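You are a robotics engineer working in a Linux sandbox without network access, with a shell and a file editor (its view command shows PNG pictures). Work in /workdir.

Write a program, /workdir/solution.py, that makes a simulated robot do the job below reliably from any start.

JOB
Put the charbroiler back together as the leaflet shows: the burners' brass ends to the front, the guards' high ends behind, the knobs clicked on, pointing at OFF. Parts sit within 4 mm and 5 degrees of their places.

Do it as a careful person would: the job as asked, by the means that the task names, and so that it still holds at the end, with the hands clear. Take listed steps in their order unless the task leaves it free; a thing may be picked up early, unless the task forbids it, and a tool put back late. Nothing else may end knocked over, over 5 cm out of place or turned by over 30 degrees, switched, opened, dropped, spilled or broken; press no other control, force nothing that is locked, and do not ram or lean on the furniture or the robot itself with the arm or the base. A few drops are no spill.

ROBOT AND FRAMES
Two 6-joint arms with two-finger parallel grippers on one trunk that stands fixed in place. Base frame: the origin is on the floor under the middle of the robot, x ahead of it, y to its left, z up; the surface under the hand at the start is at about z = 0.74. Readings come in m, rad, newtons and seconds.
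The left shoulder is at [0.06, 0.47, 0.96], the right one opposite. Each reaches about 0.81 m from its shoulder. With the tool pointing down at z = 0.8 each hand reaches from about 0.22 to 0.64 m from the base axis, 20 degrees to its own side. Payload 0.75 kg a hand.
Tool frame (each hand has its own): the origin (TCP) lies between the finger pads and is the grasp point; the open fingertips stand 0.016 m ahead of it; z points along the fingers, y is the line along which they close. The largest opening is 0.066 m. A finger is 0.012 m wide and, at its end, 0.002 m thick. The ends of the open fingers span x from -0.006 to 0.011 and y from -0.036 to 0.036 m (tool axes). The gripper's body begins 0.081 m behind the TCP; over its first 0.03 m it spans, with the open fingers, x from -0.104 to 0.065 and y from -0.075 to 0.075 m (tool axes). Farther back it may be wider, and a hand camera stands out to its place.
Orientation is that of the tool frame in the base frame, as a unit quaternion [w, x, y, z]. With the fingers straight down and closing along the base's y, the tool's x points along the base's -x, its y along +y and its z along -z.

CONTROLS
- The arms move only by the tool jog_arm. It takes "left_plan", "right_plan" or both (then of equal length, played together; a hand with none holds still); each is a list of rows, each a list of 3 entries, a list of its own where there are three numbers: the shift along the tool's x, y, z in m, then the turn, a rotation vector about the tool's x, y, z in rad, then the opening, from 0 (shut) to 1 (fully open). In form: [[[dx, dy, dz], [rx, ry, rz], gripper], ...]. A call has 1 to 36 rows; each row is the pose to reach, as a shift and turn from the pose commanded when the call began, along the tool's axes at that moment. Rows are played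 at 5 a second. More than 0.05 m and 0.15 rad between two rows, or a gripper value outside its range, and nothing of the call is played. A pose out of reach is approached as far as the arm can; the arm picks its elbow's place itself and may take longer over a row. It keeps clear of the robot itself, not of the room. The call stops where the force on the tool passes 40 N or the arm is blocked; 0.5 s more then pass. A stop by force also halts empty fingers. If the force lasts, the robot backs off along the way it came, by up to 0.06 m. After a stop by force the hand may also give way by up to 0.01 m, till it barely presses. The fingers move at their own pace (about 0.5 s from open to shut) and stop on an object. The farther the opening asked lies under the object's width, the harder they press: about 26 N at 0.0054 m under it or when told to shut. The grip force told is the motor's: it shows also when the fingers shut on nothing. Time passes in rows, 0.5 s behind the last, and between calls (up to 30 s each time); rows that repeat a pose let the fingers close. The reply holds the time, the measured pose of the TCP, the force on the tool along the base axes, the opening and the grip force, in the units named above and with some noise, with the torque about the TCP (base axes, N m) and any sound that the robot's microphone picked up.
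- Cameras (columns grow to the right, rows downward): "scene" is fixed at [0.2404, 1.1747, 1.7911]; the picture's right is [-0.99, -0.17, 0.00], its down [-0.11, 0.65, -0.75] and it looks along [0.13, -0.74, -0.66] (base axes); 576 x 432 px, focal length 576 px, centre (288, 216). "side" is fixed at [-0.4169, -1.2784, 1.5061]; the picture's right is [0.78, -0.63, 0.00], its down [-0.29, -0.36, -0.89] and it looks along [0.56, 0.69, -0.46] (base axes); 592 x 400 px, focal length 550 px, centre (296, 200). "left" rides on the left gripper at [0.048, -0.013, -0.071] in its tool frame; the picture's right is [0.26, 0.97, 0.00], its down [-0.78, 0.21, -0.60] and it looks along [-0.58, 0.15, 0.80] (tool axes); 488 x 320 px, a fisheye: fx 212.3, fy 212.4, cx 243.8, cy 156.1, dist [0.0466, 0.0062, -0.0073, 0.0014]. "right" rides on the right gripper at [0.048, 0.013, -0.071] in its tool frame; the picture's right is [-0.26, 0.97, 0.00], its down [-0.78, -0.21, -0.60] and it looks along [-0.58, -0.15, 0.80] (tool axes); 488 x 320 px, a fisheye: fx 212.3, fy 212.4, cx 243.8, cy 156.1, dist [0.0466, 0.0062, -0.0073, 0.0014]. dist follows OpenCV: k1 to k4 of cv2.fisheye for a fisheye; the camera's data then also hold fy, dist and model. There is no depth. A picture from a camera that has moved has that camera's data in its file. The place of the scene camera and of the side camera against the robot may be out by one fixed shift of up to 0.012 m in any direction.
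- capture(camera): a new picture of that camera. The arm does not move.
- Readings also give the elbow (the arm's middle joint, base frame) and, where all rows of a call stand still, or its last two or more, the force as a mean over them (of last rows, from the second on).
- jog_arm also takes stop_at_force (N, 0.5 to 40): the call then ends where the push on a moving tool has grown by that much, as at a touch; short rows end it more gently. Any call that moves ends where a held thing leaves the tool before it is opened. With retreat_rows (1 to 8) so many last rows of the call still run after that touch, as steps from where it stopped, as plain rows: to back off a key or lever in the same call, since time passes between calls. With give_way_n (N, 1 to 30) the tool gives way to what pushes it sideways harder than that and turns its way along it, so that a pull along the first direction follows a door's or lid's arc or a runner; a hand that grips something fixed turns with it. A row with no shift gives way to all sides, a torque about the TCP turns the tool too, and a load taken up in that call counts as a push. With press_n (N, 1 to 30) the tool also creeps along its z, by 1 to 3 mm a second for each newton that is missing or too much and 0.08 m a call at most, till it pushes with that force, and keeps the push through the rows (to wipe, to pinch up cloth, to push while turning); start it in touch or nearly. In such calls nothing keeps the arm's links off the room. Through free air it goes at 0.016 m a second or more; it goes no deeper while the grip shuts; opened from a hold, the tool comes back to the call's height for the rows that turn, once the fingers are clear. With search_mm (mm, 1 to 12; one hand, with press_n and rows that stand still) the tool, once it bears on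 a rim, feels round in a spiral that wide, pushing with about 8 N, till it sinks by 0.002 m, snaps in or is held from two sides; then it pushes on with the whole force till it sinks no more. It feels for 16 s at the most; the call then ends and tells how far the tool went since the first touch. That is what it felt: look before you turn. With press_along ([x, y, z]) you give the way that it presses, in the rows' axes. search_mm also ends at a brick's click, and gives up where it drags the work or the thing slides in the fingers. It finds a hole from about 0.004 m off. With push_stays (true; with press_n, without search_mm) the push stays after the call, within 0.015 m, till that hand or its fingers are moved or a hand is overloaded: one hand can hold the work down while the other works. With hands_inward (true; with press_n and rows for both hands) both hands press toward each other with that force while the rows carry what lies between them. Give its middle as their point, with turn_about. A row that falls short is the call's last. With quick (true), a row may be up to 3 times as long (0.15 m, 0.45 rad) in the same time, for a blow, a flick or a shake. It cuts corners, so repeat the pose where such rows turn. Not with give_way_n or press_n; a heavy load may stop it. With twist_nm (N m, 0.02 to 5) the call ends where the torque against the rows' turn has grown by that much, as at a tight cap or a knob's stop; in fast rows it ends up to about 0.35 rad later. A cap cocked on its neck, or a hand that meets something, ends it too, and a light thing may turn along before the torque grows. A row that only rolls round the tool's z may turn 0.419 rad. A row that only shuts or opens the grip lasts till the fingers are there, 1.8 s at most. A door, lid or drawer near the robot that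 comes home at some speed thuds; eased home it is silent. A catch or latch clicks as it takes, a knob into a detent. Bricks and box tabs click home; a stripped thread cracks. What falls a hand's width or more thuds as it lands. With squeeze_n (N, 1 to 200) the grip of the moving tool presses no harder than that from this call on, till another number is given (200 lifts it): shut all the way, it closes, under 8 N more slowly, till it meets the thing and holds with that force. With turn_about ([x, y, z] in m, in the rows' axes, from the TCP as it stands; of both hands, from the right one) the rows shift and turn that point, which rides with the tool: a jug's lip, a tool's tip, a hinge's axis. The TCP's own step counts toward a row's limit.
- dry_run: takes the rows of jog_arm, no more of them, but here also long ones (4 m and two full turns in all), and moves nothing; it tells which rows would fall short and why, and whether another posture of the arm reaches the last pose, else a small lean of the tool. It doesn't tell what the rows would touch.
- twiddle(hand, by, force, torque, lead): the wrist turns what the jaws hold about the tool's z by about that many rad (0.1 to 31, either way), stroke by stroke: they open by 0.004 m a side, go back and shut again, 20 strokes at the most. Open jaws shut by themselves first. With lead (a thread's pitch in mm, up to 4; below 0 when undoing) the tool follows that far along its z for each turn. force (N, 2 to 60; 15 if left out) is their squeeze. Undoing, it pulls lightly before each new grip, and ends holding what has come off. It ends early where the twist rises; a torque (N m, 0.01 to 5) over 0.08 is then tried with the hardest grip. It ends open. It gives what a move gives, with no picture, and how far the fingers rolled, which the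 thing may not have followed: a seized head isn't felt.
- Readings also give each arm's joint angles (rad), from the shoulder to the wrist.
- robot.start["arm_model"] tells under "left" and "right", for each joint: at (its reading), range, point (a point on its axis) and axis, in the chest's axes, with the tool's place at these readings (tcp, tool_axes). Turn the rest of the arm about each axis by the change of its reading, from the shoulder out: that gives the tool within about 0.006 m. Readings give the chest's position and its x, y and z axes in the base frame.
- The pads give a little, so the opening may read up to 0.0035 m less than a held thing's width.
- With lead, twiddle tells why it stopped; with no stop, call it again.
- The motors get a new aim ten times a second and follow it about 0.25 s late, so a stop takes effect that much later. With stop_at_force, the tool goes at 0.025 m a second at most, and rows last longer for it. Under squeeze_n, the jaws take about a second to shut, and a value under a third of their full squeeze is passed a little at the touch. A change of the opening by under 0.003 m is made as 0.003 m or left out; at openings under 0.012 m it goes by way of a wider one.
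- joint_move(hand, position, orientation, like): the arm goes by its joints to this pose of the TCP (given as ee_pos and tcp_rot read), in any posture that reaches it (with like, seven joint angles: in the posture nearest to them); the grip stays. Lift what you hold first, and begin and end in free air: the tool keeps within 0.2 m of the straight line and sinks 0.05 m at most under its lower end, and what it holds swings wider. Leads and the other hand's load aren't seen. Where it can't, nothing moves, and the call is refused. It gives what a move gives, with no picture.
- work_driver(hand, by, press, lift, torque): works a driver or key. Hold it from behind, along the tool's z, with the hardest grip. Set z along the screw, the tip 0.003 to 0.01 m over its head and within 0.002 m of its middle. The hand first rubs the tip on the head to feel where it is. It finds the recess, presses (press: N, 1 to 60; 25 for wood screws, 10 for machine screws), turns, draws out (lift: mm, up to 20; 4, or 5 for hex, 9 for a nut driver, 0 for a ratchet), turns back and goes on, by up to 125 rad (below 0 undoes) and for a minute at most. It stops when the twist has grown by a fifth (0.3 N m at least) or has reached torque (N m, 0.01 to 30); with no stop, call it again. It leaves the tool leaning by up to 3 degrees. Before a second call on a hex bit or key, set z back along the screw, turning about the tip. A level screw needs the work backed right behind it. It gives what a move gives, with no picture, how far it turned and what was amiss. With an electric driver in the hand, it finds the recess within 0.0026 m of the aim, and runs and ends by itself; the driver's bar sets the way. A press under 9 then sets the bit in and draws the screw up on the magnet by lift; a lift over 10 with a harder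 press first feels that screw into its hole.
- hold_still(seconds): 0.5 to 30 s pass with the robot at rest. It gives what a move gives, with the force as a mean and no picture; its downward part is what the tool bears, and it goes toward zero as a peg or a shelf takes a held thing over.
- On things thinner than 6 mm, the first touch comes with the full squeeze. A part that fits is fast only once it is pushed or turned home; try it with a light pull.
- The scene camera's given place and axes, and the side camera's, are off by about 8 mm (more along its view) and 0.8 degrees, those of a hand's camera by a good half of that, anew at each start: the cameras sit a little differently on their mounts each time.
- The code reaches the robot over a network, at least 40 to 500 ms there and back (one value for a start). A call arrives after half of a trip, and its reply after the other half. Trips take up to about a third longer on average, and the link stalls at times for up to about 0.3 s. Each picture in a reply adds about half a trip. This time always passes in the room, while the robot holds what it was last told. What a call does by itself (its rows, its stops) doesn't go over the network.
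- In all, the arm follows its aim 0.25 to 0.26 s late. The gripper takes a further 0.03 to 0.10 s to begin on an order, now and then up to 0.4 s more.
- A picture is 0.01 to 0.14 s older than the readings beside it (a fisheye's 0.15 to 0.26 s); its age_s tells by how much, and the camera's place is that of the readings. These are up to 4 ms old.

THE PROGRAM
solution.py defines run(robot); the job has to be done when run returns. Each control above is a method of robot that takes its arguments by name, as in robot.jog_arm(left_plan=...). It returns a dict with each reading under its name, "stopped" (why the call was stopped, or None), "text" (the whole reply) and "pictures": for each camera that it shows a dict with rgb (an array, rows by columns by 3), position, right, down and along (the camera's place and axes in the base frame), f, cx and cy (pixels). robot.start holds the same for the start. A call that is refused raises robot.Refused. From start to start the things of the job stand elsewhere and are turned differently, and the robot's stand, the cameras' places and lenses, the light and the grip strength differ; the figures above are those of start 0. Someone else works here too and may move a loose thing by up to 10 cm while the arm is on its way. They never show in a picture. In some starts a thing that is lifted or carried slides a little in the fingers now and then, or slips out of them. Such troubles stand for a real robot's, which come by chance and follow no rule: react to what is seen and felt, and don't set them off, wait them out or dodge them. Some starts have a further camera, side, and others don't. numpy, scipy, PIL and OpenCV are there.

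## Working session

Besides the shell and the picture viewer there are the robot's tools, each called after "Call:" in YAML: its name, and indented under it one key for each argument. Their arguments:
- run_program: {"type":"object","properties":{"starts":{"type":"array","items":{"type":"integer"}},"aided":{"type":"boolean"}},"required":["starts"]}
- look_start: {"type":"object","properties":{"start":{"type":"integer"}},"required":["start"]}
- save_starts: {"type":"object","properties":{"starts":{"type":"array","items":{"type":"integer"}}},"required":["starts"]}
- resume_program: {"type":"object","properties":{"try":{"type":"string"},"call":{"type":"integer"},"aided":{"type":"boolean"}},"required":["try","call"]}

Start 0 reads:
time_s: 0.0
left_ee_pos: [0.2896, 0.0231, 1.0672]
left_tcp_rot: [-0.003, 0.001, 1.0, 0.006]
left_wrist_force: [0.2, -0.4, -0.1]
left_moment: [-0.01, 0.02, 0.0]
left_gripper_width: 0.066
left_gripper_force: 0.2
left_joint angles: [1.096, 0.609, 0.0, 0.641, 0.0, 1.906, 1.094]
left_elbow: [0.161, 0.2739, 1.1718]
right_ee_pos: [0.3472, -0.2329, 1.0793]
right_tcp_rot: [-0.003, -0.001, 1.0, -0.003]
right_wrist_force: [-0.3, -0.1, -0.3]
right_moment: [-0.02, -0.01, -0.01]
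right_gripper_width: 0.066
right_gripper_force: 0.1
right_joint angles: [0.689, 0.054, 0.0, 1.442, 0.0, 1.658, 0.688]
right_elbow: [0.1179, -0.4218, 1.256]
chest position: [-0.0001, 0.0, 0.96]
chest axes: [[1.0, 0.0, 0.0], [0.0, 1.0, 0.0], [0.0, 0.0, 1.0]]
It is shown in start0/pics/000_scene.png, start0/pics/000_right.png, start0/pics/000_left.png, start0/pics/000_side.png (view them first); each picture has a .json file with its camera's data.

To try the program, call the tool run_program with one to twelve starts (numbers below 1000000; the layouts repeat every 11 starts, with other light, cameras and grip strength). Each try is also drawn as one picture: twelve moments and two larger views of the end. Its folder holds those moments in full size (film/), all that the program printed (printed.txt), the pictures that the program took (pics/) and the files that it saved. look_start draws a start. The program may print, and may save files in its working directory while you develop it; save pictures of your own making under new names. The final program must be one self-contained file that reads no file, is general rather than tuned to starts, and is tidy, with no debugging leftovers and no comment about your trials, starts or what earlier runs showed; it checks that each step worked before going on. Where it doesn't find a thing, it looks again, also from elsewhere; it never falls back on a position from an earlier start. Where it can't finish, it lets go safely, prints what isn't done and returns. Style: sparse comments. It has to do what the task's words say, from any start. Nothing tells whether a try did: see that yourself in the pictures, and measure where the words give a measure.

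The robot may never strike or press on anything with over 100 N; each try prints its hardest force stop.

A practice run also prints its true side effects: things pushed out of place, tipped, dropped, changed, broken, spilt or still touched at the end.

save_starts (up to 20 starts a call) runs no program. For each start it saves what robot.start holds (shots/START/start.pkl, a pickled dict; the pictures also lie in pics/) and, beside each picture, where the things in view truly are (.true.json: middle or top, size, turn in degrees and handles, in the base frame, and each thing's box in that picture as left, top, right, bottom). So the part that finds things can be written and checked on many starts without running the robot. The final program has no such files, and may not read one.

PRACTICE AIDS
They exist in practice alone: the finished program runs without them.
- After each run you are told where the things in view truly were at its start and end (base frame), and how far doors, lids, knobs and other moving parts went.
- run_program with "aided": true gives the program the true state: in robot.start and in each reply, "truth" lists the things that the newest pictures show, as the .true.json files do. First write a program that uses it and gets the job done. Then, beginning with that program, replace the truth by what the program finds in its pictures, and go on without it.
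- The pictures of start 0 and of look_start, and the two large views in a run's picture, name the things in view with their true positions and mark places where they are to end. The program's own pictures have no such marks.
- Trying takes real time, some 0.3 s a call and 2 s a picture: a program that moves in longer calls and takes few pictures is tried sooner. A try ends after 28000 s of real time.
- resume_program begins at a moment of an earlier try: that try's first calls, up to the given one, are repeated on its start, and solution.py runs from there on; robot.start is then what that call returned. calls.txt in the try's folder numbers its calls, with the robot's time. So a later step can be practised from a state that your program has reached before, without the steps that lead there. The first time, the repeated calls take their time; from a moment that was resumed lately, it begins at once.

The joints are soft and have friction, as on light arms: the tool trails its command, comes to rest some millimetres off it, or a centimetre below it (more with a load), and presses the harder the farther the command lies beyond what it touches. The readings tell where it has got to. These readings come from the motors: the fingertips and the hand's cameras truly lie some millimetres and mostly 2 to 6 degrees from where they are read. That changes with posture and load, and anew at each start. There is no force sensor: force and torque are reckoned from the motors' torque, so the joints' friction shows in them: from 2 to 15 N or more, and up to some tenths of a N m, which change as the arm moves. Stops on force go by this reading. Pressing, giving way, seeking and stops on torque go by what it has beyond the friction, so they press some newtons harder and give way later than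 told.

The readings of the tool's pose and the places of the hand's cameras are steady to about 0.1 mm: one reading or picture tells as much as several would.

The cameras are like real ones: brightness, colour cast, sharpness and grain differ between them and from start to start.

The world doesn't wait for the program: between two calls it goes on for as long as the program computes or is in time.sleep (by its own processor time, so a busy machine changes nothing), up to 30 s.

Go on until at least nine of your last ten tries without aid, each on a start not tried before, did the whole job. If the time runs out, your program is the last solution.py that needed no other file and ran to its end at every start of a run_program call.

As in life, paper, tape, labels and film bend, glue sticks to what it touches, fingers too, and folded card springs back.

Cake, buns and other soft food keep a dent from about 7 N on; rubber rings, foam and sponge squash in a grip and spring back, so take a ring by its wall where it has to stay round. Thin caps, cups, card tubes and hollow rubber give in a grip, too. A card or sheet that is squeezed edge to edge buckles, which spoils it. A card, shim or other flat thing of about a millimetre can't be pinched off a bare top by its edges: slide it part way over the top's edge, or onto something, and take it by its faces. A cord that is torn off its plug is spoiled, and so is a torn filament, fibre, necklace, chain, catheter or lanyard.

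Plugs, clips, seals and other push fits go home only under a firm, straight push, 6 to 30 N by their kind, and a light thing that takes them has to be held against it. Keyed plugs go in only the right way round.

```bash
cd /workdir; ls -laR . | head -50; for f in start0/pics/*.json; do echo $f; cat $f; echo; done; nproc; free -g; python3 -c "import cv2, scipy, numpy; print(cv2.__version__, scipy.__version__, numpy.__version__)"; pip list 2>/dev/null
```

```text
.:
total 16
drwxr-xr-x  4 agent agent 4096 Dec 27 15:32 .
drwxr-xr-x 22 root  root  4096 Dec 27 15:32 ..
drwxr-xr-x  2 agent agent 4096 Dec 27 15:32 pics
drwxr-xr-x  3 agent agent 4096 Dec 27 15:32 start0

./pics:
total 8
drwxr-xr-x 2 agent agent 4096 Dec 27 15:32 .
drwxr-xr-x 4 agent agent 4096 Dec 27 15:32 ..

./start0:
total 12
drwxr-xr-x 3 agent agent 4096 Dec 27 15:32 .
drwxr-xr-x 4 agent agent 4096 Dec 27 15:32 ..
drwxr-xr-x 2 agent agent 4096 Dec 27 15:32 pics

./start0/pics:
total 1208
drwxr-xr-x 2 agent agent   4096 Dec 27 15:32 .
drwxr-xr-x 3 agent agent   4096 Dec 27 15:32 ..
-rw-r--r-- 1 agent agent    270 Jan  1  1970 000_left.json
-rw-r--r-- 1 agent agent 260843 Jan  1  1970 000_left.png
-rw-r--r-- 1 agent agent    275 Jan  1  1970 000_right.json
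-rw-r--r-- 1 agent agent 217127 Jan  1  1970 000_right.png
-rw-r--r-- 1 agent agent    198 Jan  1  1970 000_scene.json
-rw-r--r-- 1 agent agent 354399 Jan  1  1970 000_scene.png
-rw-r--r-- 1 agent agent    199 Jan  1  1970 000_side.json
-rw-r--r-- 1 agent agent 371564 Jan  1  1970 000_side.png
start0/pics/000_left.json
{"position": [0.241, 0.01, 1.1385], "right": [-0.2531, 0.9674, 0.0119], "down": [0.779, 0.1965, 0.5954], "along": [0.5737, 0.1599, -0.8033], "f": 212.3, "cx": 243.8, "cy": 156.1, "fy": 212.4, "dist": [0.0466, 0.0062, -0.0073, 0.0014], "model": "fisheye", "age_s": 0.201}
start0/pics/000_right.json
{"position": [0.2995, -0.2198, 1.15], "right": [0.2558, 0.9666, -0.0096], "down": [0.7798, -0.2006, 0.5931], "along": [0.5714, -0.1592, -0.8051], "f": 212.3, "cx": 243.8, "cy": 156.1, "fy": 212.4, "dist": [0.0466, 0.0062, -0.0073, 0.0014], "model": "fisheye", "age_s": 0.221}
start0/pics/000_scene.json
{"position": [0.2404, 1.1747, 1.7911], "right": [-0.9857, -0.1685, 0.0], "down": [-0.1108, 0.6481, -0.7534], "along": [0.127, -0.7426, -0.6575], "f": 575.7, "cx": 288.0, "cy": 216.0, "age_s": 0.085}
start0/pics/000_side.json
{"position": [-0.4169, -1.2784, 1.5061], "right": [0.7772, -0.6292, 0.0], "down": [-0.2876, -0.3552, -0.8894], "along": [0.5596, 0.6913, -0.4571], "f": 549.5, "cx": 296.0, "cy": 200.0, "age_s": 0.11}
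2
               total        used        free      shared  buff/cache   available
Mem:               3           0           3           0           0           3
Swap:              0           0           0
4.12.0 1.16.1 2.3.5
```

View /workdir/start0/pics/000_scene.png

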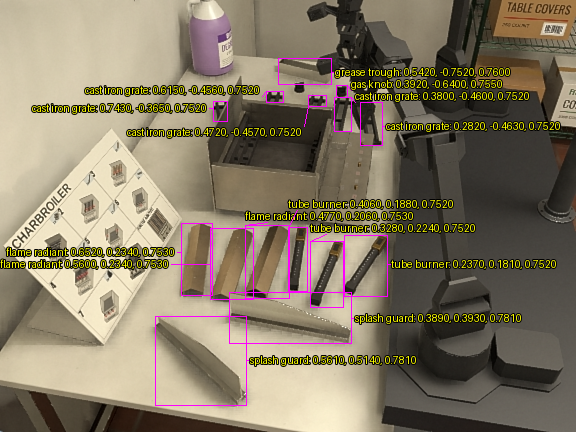

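View /workdir/start0/pics/000_right.png

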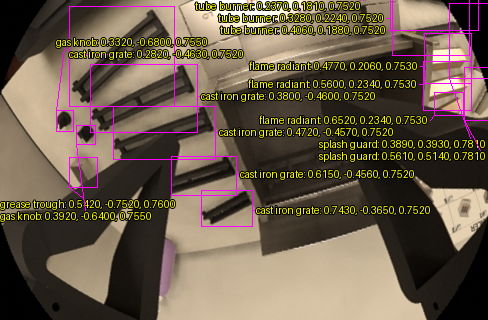

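View /workdir/start0/pics/000_left.png

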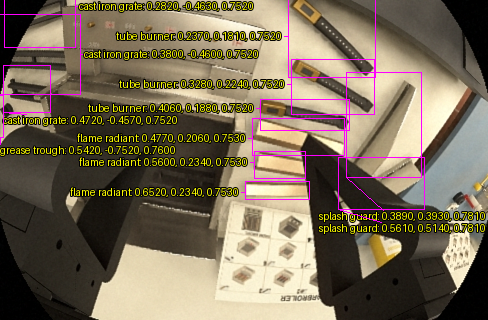

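View /workdir/start0/pics/000_side.png

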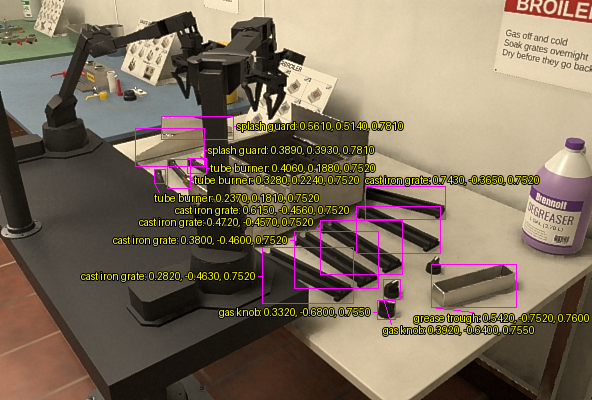

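Call:
save_starts:
  starts: [0,1,2,3,4,5,6,7,8,9,10,11,12,13,14,15,16,17,18,19]

```text
shots/0: start.pkl, pics/000_scene.true.json, pics/000_right.true.json, pics/000_left.true.json, pics/000_side.true.json
shots/1: start.pkl, pics/000_scene.true.json, pics/000_right.true.json, pics/000_left.true.json, pics/000_side.true.json
shots/2: start.pkl, pics/000_scene.true.json, pics/000_right.true.json, pics/000_left.true.json, pics/000_side.true.json
shots/3: start.pkl, pics/000_scene.true.json, pics/000_right.true.json, pics/000_left.true.json, pics/000_side.true.json
shots/4: start.pkl, pics/000_scene.true.json, pics/000_right.true.json, pics/000_left.true.json, pics/000_side.true.json
shots/5: start.pkl, pics/000_scene.true.json, pics/000_right.true.json, pics/000_left.true.json, pics/000_side.true.json
shots/6: start.pkl, pics/000_scene.true.json, pics/000_right.true.json, pics/000_left.true.json, pics/000_side.true.json
shots/7: start.pkl, pics/000_scene.true.json, pics/000_right.true.json, pics/000_left.true.json, pics/000_side.true.json
shots/8: start.pkl, pics/000_scene.true.json, pics/000_right.true.json, pics/000_left.true.json, pics/000_side.true.json
shots/9: start.pkl, pics/000_scene.true.json, pics/000_right.true.json, pics/000_left.true.json, pics/000_side.true.json
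shots/10: start.pkl, pics/000_scene.true.json, pics/000_right.true.json, pics/000_left.true.json, pics/000_side.true.json
shots/11: start.pkl, pics/000_scene.true.json, pics/000_right.true.json, pics/000_left.true.json, pics/000_side.true.json
shots/12: start.pkl, pics/000_scene.true.json, pics/000_right.true.json, pics/000_left.true.json, pics/000_side.true.json
shots/13: start.pkl, pics/000_scene.true.json, pics/000_right.true.json, pics/000_left.true.json, pics/000_side.true.json
shots/14: start.pkl, pics/000_scene.true.json, pics/000_right.true.json, pics/000_left.true.json, pics/000_side.true.json
shots/15: start.pkl, pics/000_scene.true.json, pics/000_right.true.json, pics/000_left.true.json, pics/000_side.true.json
shots/16: start.pkl, pics/000_scene.true.json, pics/000_right.true.json, pics/000_left.true.json, pics/000_side.true.json
shots/17: start.pkl, pics/000_scene.true.json, pics/000_right.true.json, pics/000_left.true.json, pics/000_side.true.json
shots/18: start.pkl, pics/000_scene.true.json, pics/000_right.true.json, pics/000_left.true.json, pics/000_side.true.json
shots/19: start.pkl, pics/000_scene.true.json, pics/000_right.true.json, pics/000_left.true.json, pics/000_side.true.json
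```

Call:
look_start:
  start: 1

```text
time_s: 0.0
left_ee_pos: [0.3479, 0.0639, 1.0216]
left_tcp_rot: [-0.005, 0.002, 1.0, 0.006]
left_wrist_force: [-0.1, 0.4, 0.0]
left_moment: [0.01, 0.0, 0.0]
left_gripper_width: 0.066
left_gripper_force: 0.0
left_joint angles: [0.953, 0.529, 0.0, 0.934, 0.003, 1.695, 0.949]
left_elbow: [0.1772, 0.305, 1.189]
right_ee_pos: [0.2857, -0.2096, 1.122]
right_tcp_rot: [-0.002, 0.0, 1.0, -0.004]
right_wrist_force: [0.3, -0.2, -0.2]
right_moment: [0.03, -0.03, -0.01]
right_gripper_width: 0.066
right_gripper_force: 0.1
right_joint angles: [0.857, -0.024, 0.0, 1.393, -0.002, 1.782, 0.857]
right_elbow: [0.0941, -0.4297, 1.2611]
chest position: [0.0002, -0.0001, 0.9598]
chest axes: [[1.0, -0.0002, 0.0], [0.0002, 1.0, 0.0], [0.0, 0.0, 1.0]]
pictures: runs/002_start1/pics/000_scene.png, runs/002_start1/pics/000_right.png, runs/002_start1/pics/000_left.png, runs/002_start1/pics/000_side.png
```

```bash
cd /workdir; ls shots/0 shots/0/pics; cat shots/0/pics/000_scene.true.json; echo; python3 -c "
import pickle
d=pickle.load(open('shots/0/start.pkl','rb'))
for k,v in d.items():
    if k=='pictures':
        for c,p in v.items(): print(c,{a:(b if a!='rgb' else b.shape) for a,b in p.items()})
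    else: print(k,repr(v))
"
```

```text
shots/0:
pics
start.pkl

shots/0/pics:
000_left.json
000_left.png
000_left.true.json
000_right.json
000_right.png
000_right.true.json
000_scene.json
000_scene.png
000_scene.true.json
000_side.json
000_side.png
000_side.true.json
{"time_s": 0.0, "things": [{"name": "tube burner", "centre": [0.237, 0.181, 0.752], "size": [0.024, 0.2, 0.024], "yaw": -20.0, "tilt": 0, "foot_top_z": [0.74, 0.764], "box": [344, 235, 387, 296]}, {"name": "flame radiant", "centre": [0.477, 0.206, 0.753], "size": [0.052, 0.222, 0.027], "yaw": -3.0, "tilt": 0, "foot_top_z": [0.74, 0.767], "box": [245, 225, 289, 298]}, {"name": "tube burner", "centre": [0.328, 0.224, 0.752], "size": [0.024, 0.2, 0.024], "yaw": -9.0, "tilt": 0, "foot_top_z": [0.74, 0.764], "box": [310, 241, 343, 307]}, {"name": "flame radiant", "centre": [0.56, 0.234, 0.753], "size": [0.052, 0.222, 0.027], "yaw": 1.0, "tilt": 0, "foot_top_z": [0.74, 0.767], "box": [210, 228, 253, 299]}, {"name": "tube burner", "centre": [0.406, 0.188, 0.752], "size": [0.024, 0.2, 0.024], "yaw": 3.0, "tilt": 0, "foot_top_z": [0.74, 0.764], "box": [288, 227, 307, 291]}, {"name": "flame radiant", "centre": [0.652, 0.234, 0.753], "size": [0.052, 0.222, 0.027], "yaw": -169.0, "tilt": 0, "foot_top_z": [0.74, 0.767], "box": [181, 223, 212, 295]}, {"name": "cast iron grate", "centre": [0.282, -0.463, 0.752], "size": [0.058, 0.244, 0.024], "yaw": 10.0, "tilt": 0, "foot_top_z": [0.74, 0.764], "box": [360, 102, 382, 145]}, {"name": "cast iron grate", "centre": [0.38, -0.46, 0.752], "size": [0.058, 0.244, 0.024], "yaw": 0.0, "tilt": 0, "foot_top_z": [0.74, 0.764], "box": [334, 97, 351, 131]}, {"name": "cast iron grate", "centre": [0.472, -0.457, 0.752], "size": [0.058, 0.244, 0.024], "yaw": -2.0, "tilt": 0, "foot_top_z":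 [0.74, 0.764], "box": [308, 95, 326, 106]}, {"name": "cast iron grate", "centre": [0.615, -0.456, 0.752], "size": [0.058, 0.244, 0.024], "yaw": 2.0, "tilt": 0, "foot_top_z": [0.74, 0.764], "box": [266, 91, 283, 102]}, {"name": "cast iron grate", "centre": [0.743, -0.365, 0.752], "size": [0.058, 0.244, 0.024], "yaw": -160.0, "tilt": 0, "foot_top_z": [0.74, 0.764], "box": [213, 101, 227, 121]}, {"name": "splash guard", "centre": [0.389, 0.393, 0.781], "size": [0.024, 0.267, 0.082], "yaw": -93.0, "tilt": 0, "foot_top_z": [0.74, 0.822], "box": [229, 292, 351, 343]}, {"name": "splash guard", "centre": [0.561, 0.514, 0.781], "size": [0.024, 0.267, 0.082], "yaw": 57.0, "tilt": 0, "foot_top_z": [0.74, 0.822], "box": [155, 316, 246, 405]}, {"name": "grease trough", "centre": [0.542, -0.752, 0.76], "size": [0.2, 0.044, 0.04], "yaw": 164.0, "tilt": 0, "foot_top_z": [0.74, 0.78], "box": [278, 58, 331, 84]}, {"name": "gas knob", "centre": [0.332, -0.68, 0.755], "size": [0.037, 0.037, 0.031], "yaw": -136.0, "tilt": 0, "foot_top_z": [0.74, 0.771]}, {"name": "gas knob", "centre": [0.392, -0.64, 0.755], "size": [0.037, 0.037, 0.031], "yaw": -90.0, "tilt": 0, "foot_top_z": [0.74, 0.771], "box": [336, 85, 347, 97]}]}
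stopped None
text 'time_s: 0.0\nleft_ee_pos: [0.2896, 0.0231, 1.0672]\nleft_tcp_rot: [-0.003, 0.001, 1.0, 0.006]\nleft_wrist_force: [0.2, -0.4, -0.1]\nleft_moment: [-0.01, 0.02, 0.0]\nleft_gripper_width: 0.066\nleft_gripper_force: 0.2\nleft_joint angles: [1.096, 0.609, 0.0, 0.641, 0.0, 1.906, 1.094]\nleft_elbow: [0.161, 0.2739, 1.1718]\nright_ee_pos: [0.3472, -0.2329, 1.0793]\nright_tcp_rot: [-0.003, -0.001, 1.0, -0.003]\nright_wrist_force: [-0.3, -0.1, -0.3]\nright_moment: [-0.02, -0.01, -0.01]\nright_gripper_width: 0.066\nright_gripper_force: 0.1\nright_joint angles: [0.689, 0.054, 0.0, 1.442, 0.0, 1.658, 0.688]\nright_elbow: [0.1179, -0.4218, 1.256]\nchest position: [-0.0001, 0.0, 0.96]\nchest axes: [[1.0, 0.0, 0.0], [0.0, 1.0, 0.0], [0.0, 0.0, 1.0]]'
time_s 0.0
left_ee_pos [0.2896, 0.0231, 1.0672]
left_tcp_rot [-0.003, 0.001, 1.0, 0.006]
left_wrist_force [0.2, -0.4, -0.1]
left_moment [-0.01, 0.02, 0.0]
left_gripper_width 0.066
left_gripper_force 0.2
left_joint angles [1.096, 0.609, 0.0, 0.641, 0.0, 1.906, 1.094]
left_elbow [0.161, 0.2739, 1.1718]
right_ee_pos [0.3472, -0.2329, 1.0793]
right_tcp_rot [-0.003, -0.001, 1.0, -0.003]
right_wrist_force [-0.3, -0.1, -0.3]
right_moment [-0.02, -0.01, -0.01]
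right_gripper_width 0.066
right_gripper_force 0.1
right_joint angles [0.689, 0.054, 0.0, 1.442, 0.0, 1.658, 0.688]
right_elbow [0.1179, -0.4218, 1.256]
chest position [-0.0001, 0.0, 0.96]
chest axes [[1.0, 0.0, 0.0], [0.0, 1.0, 0.0], [0.0, 0.0, 1.0]]
scene {'position': array([0.2404, 1.1747, 1.7911]), 'right': array([-0.9857, -0.1685,  0.    ]), 'down': array([-0.1108,  0.6481, -0.7534]), 'along': array([ 0.127 , -0.7426, -0.6575]), 'f': 575.7, 'cx': 288.0, 'cy': 216.0, 'age_s': 0.085, 'rgb': (432, 576, 3)}
right {'position': array([ 0.2995, -0.2198,  1.15  ]), 'right': array([ 0.2558,  0.9666, -0.0096]), 'down': array([ 0.7798, -0.2006,  0.5931]), 'along': array([ 0.5714, -0.1592, -0.8051]), 'f': 212.3, 'cx': 243.8, 'cy': 156.1, 'fy': 212.4, 'dist': array([ 0.0466,  0.0062, -0.0073,  0.0014]), 'model': 'fisheye', 'age_s': 0.221, 'rgb': (320, 488, 3)}
left {'position': array([0.241 , 0.01  , 1.1385]), 'right': array([-0.2531,  0.9674,  0.0119]), 'down': array([0.779 , 0.1965, 0.5954]), 'along': array([ 0.5737,  0.1599, -0.8033]), 'f': 212.3, 'cx': 243.8, 'cy': 156.1, 'fy': 212.4, 'dist': array([ 0.0466,  0.0062, -0.0073,  0.0014]), 'model': 'fisheye', 'age_s': 0.201, 'rgb': (320, 488, 3)}
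side {'position': array([-0.4169, -1.2784,  1.5061]), 'right': array([ 0.7772, -0.6292,  0.    ]), 'down': array([-0.2876, -0.3552, -0.8894]), 'along': array([ 0.5596,  0.6913, -0.4571]), 'f': 549.5, 'cx': 296.0, 'cy': 200.0, 'age_s': 0.11, 'rgb': (400, 592, 3)}
arm_model {'left': {'at': [1.09624, 0.6086, 0.0, 0.64071, 0.0, 1.90573, 1.09362], 'range': [[-3.05433, 3.05433], [-1.81514, 1.22173], [0.0, 0.0], [0.03491, 3.10669], [-3.05433, 3.05433], [-1.8326, 2.19911], [-3.05433, 3.05433]], 'point': [[0.06, 0.47, -0.0481], [0.06, 0.47, 0.0], [0.06, 0.47, 0.0], [0.1607, 0.274, 0.2121], [0.2474, 0.1052, 0.2753], [0.2908, 0.0208, 0.3069], [0.2901, 0.0221, 0.2022]], 'axis': [[0.0, 0.0, -1.0], [0.8895, 0.457, 0.0], [0.0, 0.0, 0.0], [0.8895, 0.457, 0.0], [-0.4336, 0.8439, -0.316], [0.8895, 0.457, 0.0], [0.0062, -0.012, 0.9999]], 'slides': [False, False, False, False, False, False, False], 'tcp': [0.2896, 0.0232, 0.1072], 'tool_axes': [[-1.0, 0.0018, 0.0054], [0.0018, 0.9999, 0.012], [-0.0054, 0.012, -0.9999]]}, 'right': {'at': [0.6901, 0.05376, 0.0, 1.44112, -0.00017, 1.65789, 0.68766], 'range': [[-3.05433, 3.05433], [-1.81514, 1.22173], [0.0, 0.0], [0.03491, 3.10669], [-3.05433, 3.05433], [-1.8326, 2.19911], [-3.05433, 3.05433]], 'point': [[0.06, -0.47, -0.048], [0.06, -0.47, 0.0], [0.06, -0.47, 0.0], [0.1183, -0.4219, 0.2964], [0.2721, -0.2949, 0.3115], [0.349, -0.2315, 0.3191], [0.3481, -0.2322, 0.2144]], 'axis': [[0.0, 0.0, 1.0], [-0.6366, 0.7712, 0.0], [0.0, 0.0, 0.0], [-0.6366, 0.7712, 0.0], [0.769, 0.6347, 0.0758], [-0.6366, 0.7712, -0.0001], [-0.0086, -0.0073, -0.9999]], 'slides': [False, False, False, False, False, False, False], 'tcp': [0.3473, -0.2329, 0.1194], 'tool_axes': [[-1.0, -0.0015, 0.0078], [-0.0016, 1.0, -0.0073], [-0.0078, -0.0073, -0.9999]]}}
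```

View /workdir/runs/002_start1/pics/000_scene.png

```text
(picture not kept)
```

```bash
cd /workdir; mkdir -p view; cat > mont.py <<'E'
import sys, cv2, numpy as np
def mont(files, out, cols=2, scale=1.0, labels=None):
    ims=[cv2.imread(f) if isinstance(f,str) else f for f in files]
    ims=[cv2.resize(i,None,fx=scale,fy=scale,interpolation=cv2.INTER_CUBIC) for i in ims]
    h=max(i.shape[0] for i in ims); w=max(i.shape[1] for i in ims)
    rows=(len(ims)+cols-1)//cols
    M=np.zeros((rows*h,cols*w,3),np.uint8)
    for k,i in enumerate(ims):
        M[(k//cols)*h:(k//cols)*h+i.shape[0],(k%cols)*w:(k%cols)*w+i.shape[1]]=i
        if labels: cv2.putText(M,str(labels[k]),((k%cols)*w+5,(k//cols)*h+18),0,0.55,(0,255,255),2)
    cv2.imwrite(out,M)
if __name__=='__main__':
    mont(sys.argv[4:],sys.argv[1],int(sys.argv[2]),float(sys.argv[3]),[f.split('/')[-1][:-4] for f in sys.argv[4:]])
E
python3 - <<'E'
import json,glob,pickle
for s in range(20):
    T={}
    for f in sorted(glob.glob(f'shots/{s}/pics/*.true.json')):
        d=json.load(open(f))
        for k in d:
            if k not in('time_s','things'): print('EXTRA',k,d[k])
        for t in d['things']:
            T[(t['name'],tuple(t['centre']))]=t
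    if s<11:
        print('start',s, list(pickle.load(open(f'shots/{s}/start.pkl','rb'))['pictures']))
        by={}
        for k in sorted(T):
            t=T[k]; by.setdefault(t['name'],[]).append((t['centre'][0],t['centre'][1],t['yaw']))
            ex={a:b for a,b in t.items() if a not in ('name','centre','size','yaw','tilt','foot_top_z','box')}
            if ex: print(ex)
        for n in by: print('  ',n,[T[k]['size'] for k in T if k[0]==n][0],by[n])
E
python3 mont.py view/a.png 1 2.5 shots/0/pics/000_scene.png
```

```text
start 0 ['scene', 'right', 'left', 'side']
   cast iron grate [0.058, 0.244, 0.024] [(0.282, -0.463, 10.0), (0.38, -0.46, 0.0), (0.472, -0.457, -2.0), (0.615, -0.456, 2.0), (0.743, -0.365, -160.0)]
   flame radiant [0.052, 0.222, 0.027] [(0.477, 0.206, -3.0), (0.56, 0.234, 1.0), (0.652, 0.234, -169.0)]
   gas knob [0.037, 0.037, 0.031] [(0.332, -0.68, -136.0), (0.392, -0.64, -90.0)]
   grease trough [0.2, 0.044, 0.04] [(0.542, -0.752, 164.0)]
   splash guard [0.024, 0.267, 0.082] [(0.389, 0.393, -93.0), (0.561, 0.514, 57.0)]
   tube burner [0.024, 0.2, 0.024] [(0.237, 0.181, -20.0), (0.328, 0.224, -9.0), (0.406, 0.188, 3.0)]
start 1 ['scene', 'right', 'left', 'side']
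   cast iron grate [0.058, 0.244, 0.024] [(0.263, -0.386, 16.0), (0.374, -0.42, -1.0), (0.467, -0.388, 8.0), (0.573, -0.45, 4.0), (0.698, -0.442, 14.0)]
   flame radiant [0.052, 0.222, 0.027] [(0.474, 0.268, -2.0), (0.598, 0.252, -4.0), (0.678, 0.281, 0.0)]
   gas knob [0.037, 0.037, 0.031] [(0.267, -0.552, -175.0), (0.35, -0.628, -92.0)]
   grease trough [0.2, 0.044, 0.04] [(0.625, -0.686, -145.0)]
   splash guard [0.024, 0.267, 0.082] [(0.367, 0.533, -92.0), (0.441, 0.417, -91.0)]
   tube burner [0.024, 0.2, 0.024] [(0.245, 0.263, 27.0), (0.343, 0.282, -4.0), (0.412, 0.251, -1.0)]
start 2 ['scene', 'right', 'left', 'side']
   cast iron grate [0.058, 0.244, 0.024] [(0.33, -0.361, 2.0), (0.431, -0.349, -5.0), (0.529, -0.345, 1.0), (0.628, -0.352, -5.0), (0.762, -0.427, 26.0)]
   flame radiant [0.052, 0.222, 0.027] [(0.53, 0.305, 0.0), (0.615, 0.333, 5.0), (0.692, 0.31, 0.0)]
   gas knob [0.037, 0.037, 0.031] [(0.323, -0.551, -104.0), (0.456, -0.526, -109.0)]
   grease trough [0.2, 0.044, 0.04] [(0.663, -0.637, -1.0)]
   splash guard [0.024, 0.267, 0.082] [(0.468, 0.497, -85.0), (0.473, 0.629, 111.0)]
   tube burner [0.024, 0.2, 0.024] [(0.272, 0.256, 3.0), (0.367, 0.326, 20.0), (0.46, 0.319, 3.0)]
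start 3 ['scene', 'right', 'left', 'side']
   cast iron grate [0.058, 0.244, 0.024] [(0.246, -0.357, 9.0), (0.382, -0.367, 5.0), (0.475, -0.338, 1.0), (0.586, -0.339, -2.0), (0.75, -0.237, -178.0)]
   flame radiant [0.052, 0.222, 0.027] [(0.479, 0.31, -4.0), (0.562, 0.313, 3.0), (0.7, 0.314, -170.0)]
   gas knob [0.037, 0.037, 0.031] [(0.287, -0.523, 56.0), (0.362, -0.54, -63.0)]
   grease trough [0.2, 0.044, 0.04] [(0.67, -0.588, -28.0)]
   splash guard [0.024, 0.267, 0.082] [(0.403, 0.566, -107.0), (0.456, 0.466, -92.0)]
   tube burner [0.024, 0.2, 0.024] [(0.25, 0.279, 4.0), (0.338, 0.29, 7.0), (0.4, 0.328, -5.0)]
start 4 ['scene', 'right', 'left', 'side']
   cast iron grate [0.058, 0.244, 0.024] [(0.319, -0.398, -14.0), (0.436, -0.408, -5.0), (0.525, -0.411, 0.0), (0.607, -0.384, -3.0), (0.771, -0.473, 153.0)]
   flame radiant [0.052, 0.222, 0.027] [(0.516, 0.248, -2.0), (0.609, 0.263, -2.0), (0.684, 0.277, 3.0)]
   gas knob [0.037, 0.037, 0.031] [(0.325, -0.561, -91.0), (0.412, -0.587, 176.0)]
   grease trough [0.2, 0.044, 0.04] [(0.442, -0.672, -166.0)]
   splash guard [0.024, 0.267, 0.082] [(0.516, 0.425, -93.0), (0.523, 0.554, -98.0)]
   tube burner [0.024, 0.2, 0.024] [(0.266, 0.234, -9.0), (0.35, 0.264, -10.0), (0.435, 0.287, 6.0)]
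start 5 ['scene', 'right', 'left', 'side']
   cast iron grate [0.058, 0.244, 0.024] [(0.257, -0.324, -14.0), (0.378, -0.315, 4.0), (0.474, -0.302, -1.0), (0.555, -0.303, 3.0), (0.697, -0.304, 21.0)]
   flame radiant [0.052, 0.222, 0.027] [(0.47, 0.36, 0.0), (0.563, 0.355, -1.0), (0.658, 0.344, -2.0)]
   gas knob [0.037, 0.037, 0.031] [(0.334, -0.548, -69.0), (0.397, -0.505, -80.0)]
   grease trough [0.2, 0.044, 0.04] [(0.698, -0.546, 89.0)]
   splash guard [0.024, 0.267, 0.082] [(0.439, 0.67, -100.0), (0.457, 0.551, -103.0)]
   tube burner [0.024, 0.2, 0.024] [(0.264, 0.413, 11.0), (0.337, 0.391, -1.0), (0.39, 0.332, 7.0)]
start 6 ['scene', 'right', 'left', 'side']
   cast iron grate [0.058, 0.244, 0.024] [(0.236, -0.345, -1.0), (0.36, -0.356, 8.0), (0.472, -0.344, -7.0), (0.697, -0.423, 97.0), (0.699, -0.322, 93.0)]
   flame radiant [0.052, 0.222, 0.027] [(0.473, 0.283, -1.0), (0.548, 0.3, -2.0), (0.652, 0.382, 12.0)]
   gas knob [0.037, 0.037, 0.031] [(0.244, -0.509, -144.0), (0.38, -0.572, 119.0)]
   grease trough [0.2, 0.044, 0.04] [(0.609, -0.603, -15.0)]
   splash guard [0.024, 0.267, 0.082] [(0.418, 0.48, -93.0), (0.426, 0.543, -89.0)]
   tube burner [0.024, 0.2, 0.024] [(0.263, 0.283, 171.0), (0.343, 0.322, -2.0), (0.405, 0.297, 6.0)]
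start 7 ['scene', 'right', 'left', 'side']
   cast iron grate [0.058, 0.244, 0.024] [(0.33, -0.451, 11.0), (0.432, -0.432, 2.0), (0.514, -0.468, -2.0), (0.62, -0.445, -4.0), (0.769, -0.457, -9.0)]
   flame radiant [0.052, 0.222, 0.027] [(0.525, 0.209, 3.0), (0.611, 0.183, 5.0), (0.702, 0.22, -1.0)]
   gas knob [0.037, 0.037, 0.031] [(0.283, -0.617, 109.0), (0.423, -0.627, -123.0)]
   grease trough [0.2, 0.044, 0.04] [(0.588, -0.708, -94.0)]
   splash guard [0.024, 0.267, 0.082] [(0.467, 0.457, -85.0), (0.568, 0.373, -84.0)]
   tube burner [0.024, 0.2, 0.024] [(0.243, 0.202, -1.0), (0.397, 0.243, 0.0), (0.448, 0.224, -5.0)]
start 8 ['scene', 'right', 'left', 'side']
   cast iron grate [0.058, 0.244, 0.024] [(0.281, -0.293, 164.0), (0.414, -0.3, -3.0), (0.511, -0.307, -5.0), (0.641, -0.29, -164.0), (0.769, -0.313, 9.0)]
   flame radiant [0.052, 0.222, 0.027] [(0.522, 0.364, -5.0), (0.604, 0.335, 3.0), (0.699, 0.343, 6.0)]
   gas knob [0.037, 0.037, 0.031] [(0.364, -0.475, -72.0), (0.494, -0.55, -112.0)]
   grease trough [0.2, 0.044, 0.04] [(0.654, -0.486, 176.0)]
   splash guard [0.024, 0.267, 0.082] [(0.528, 0.516, -90.0), (0.544, 0.64, -130.0)]
   tube burner [0.024, 0.2, 0.024] [(0.307, 0.322, 2.0), (0.387, 0.345, -4.0), (0.45, 0.371, 3.0)]
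start 9 ['scene', 'right', 'left', 'side']
   cast iron grate [0.058, 0.244, 0.024] [(0.274, -0.329, 1.0), (0.365, -0.306, -5.0), (0.466, -0.286, 4.0), (0.56, -0.31, 0.0), (0.752, -0.357, -87.0)]
   flame radiant [0.052, 0.222, 0.027] [(0.48, 0.339, -1.0), (0.555, 0.37, -3.0), (0.671, 0.358, -3.0)]
   gas knob [0.037, 0.037, 0.031] [(0.294, -0.531, -43.0), (0.361, -0.515, -108.0)]
   grease trough [0.2, 0.044, 0.04] [(0.671, -0.553, -131.0)]
   splash guard [0.024, 0.267, 0.082] [(0.471, 0.527, -91.0), (0.556, 0.594, -81.0)]
   tube burner [0.024, 0.2, 0.024] [(0.259, 0.4, 13.0), (0.335, 0.333, 2.0), (0.4, 0.347, -2.0)]
start 10 ['scene', 'right', 'left', 'side']
   cast iron grate [0.058, 0.244, 0.024] [(0.231, -0.341, 10.0), (0.361, -0.356, 8.0), (0.483, -0.349, -2.0), (0.56, -0.36, 0.0), (0.745, -0.377, 53.0)]
   flame radiant [0.052, 0.222, 0.027] [(0.476, 0.312, -5.0), (0.565, 0.293, 4.0), (0.661, 0.279, 1.0)]
   gas knob [0.037, 0.037, 0.031] [(0.297, -0.572, -158.0), (0.384, -0.552, -92.0)]
   grease trough [0.2, 0.044, 0.04] [(0.528, -0.652, -165.0)]
   splash guard [0.024, 0.267, 0.082] [(0.384, 0.483, -92.0), (0.501, 0.576, -92.0)]
   tube burner [0.024, 0.2, 0.024] [(0.253, 0.328, 21.0), (0.33, 0.31, 0.0), (0.395, 0.317, 9.0)]
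```

View /workdir/view/a.png

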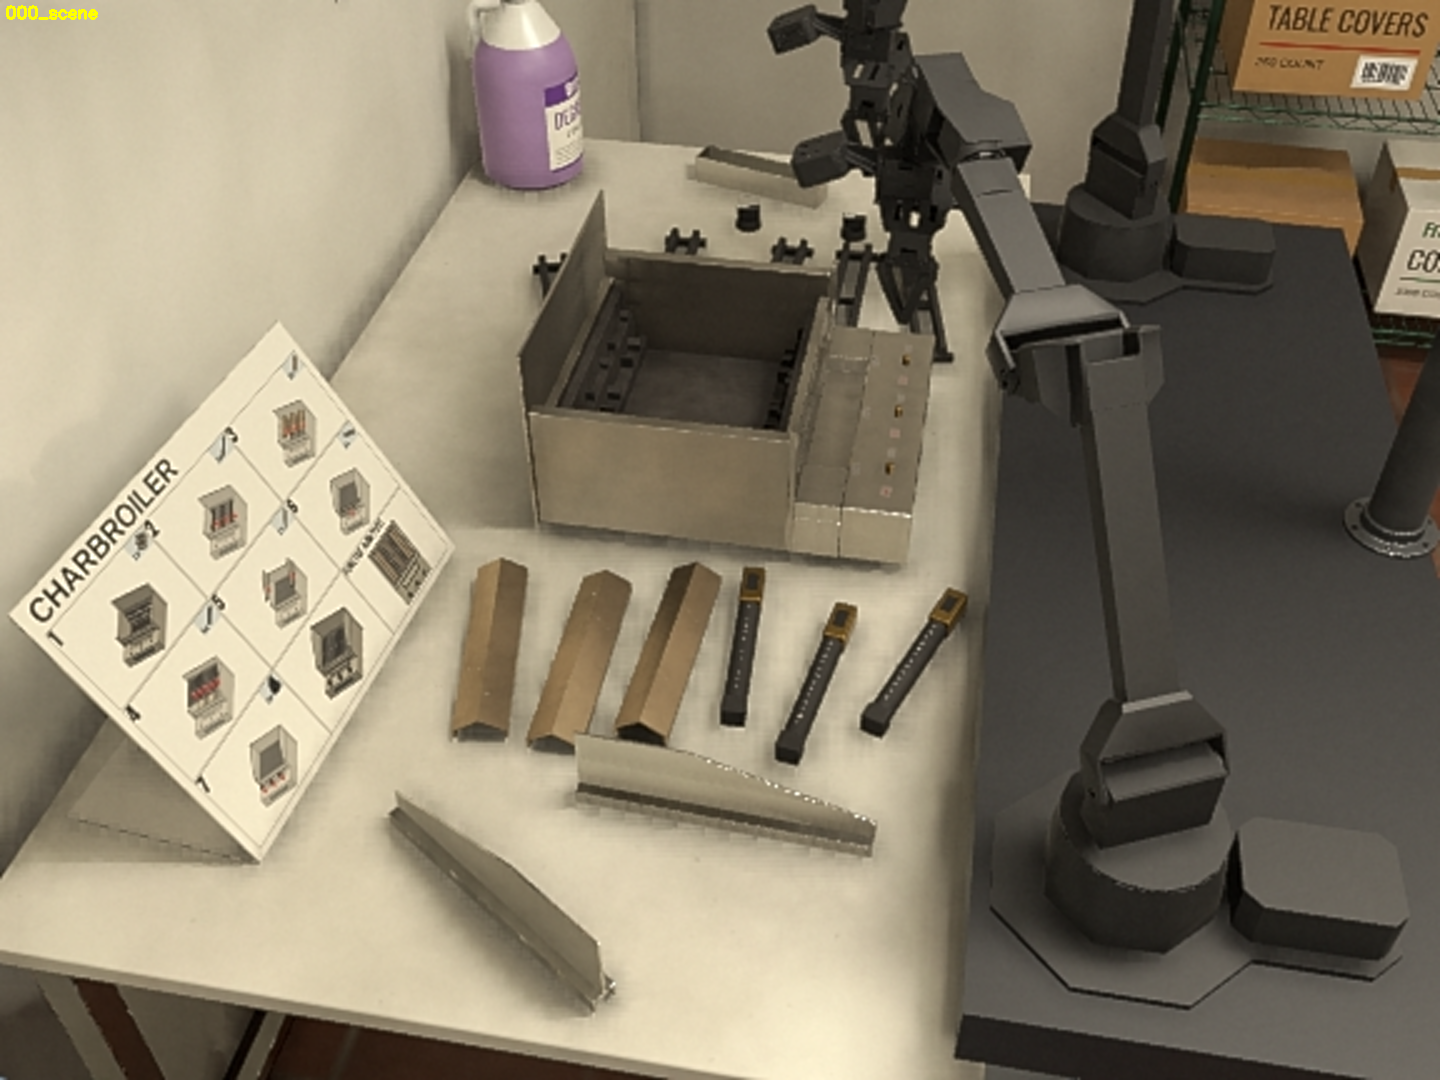

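```bash
cd /workdir; python3 mont.py view/a.png 2 1.7 shots/0/pics/000_left.png shots/0/pics/000_right.png shots/1/pics/000_left.png shots/1/pics/000_right.png; python3 mont.py view/b.png 1 2.5 shots/0/pics/000_side.png;  python3 mont.py view/c.png 3 1 shots/{2,3,4,5,6,7,8,9,10}/pics/000_scene.png
```

```text
(no output)
```

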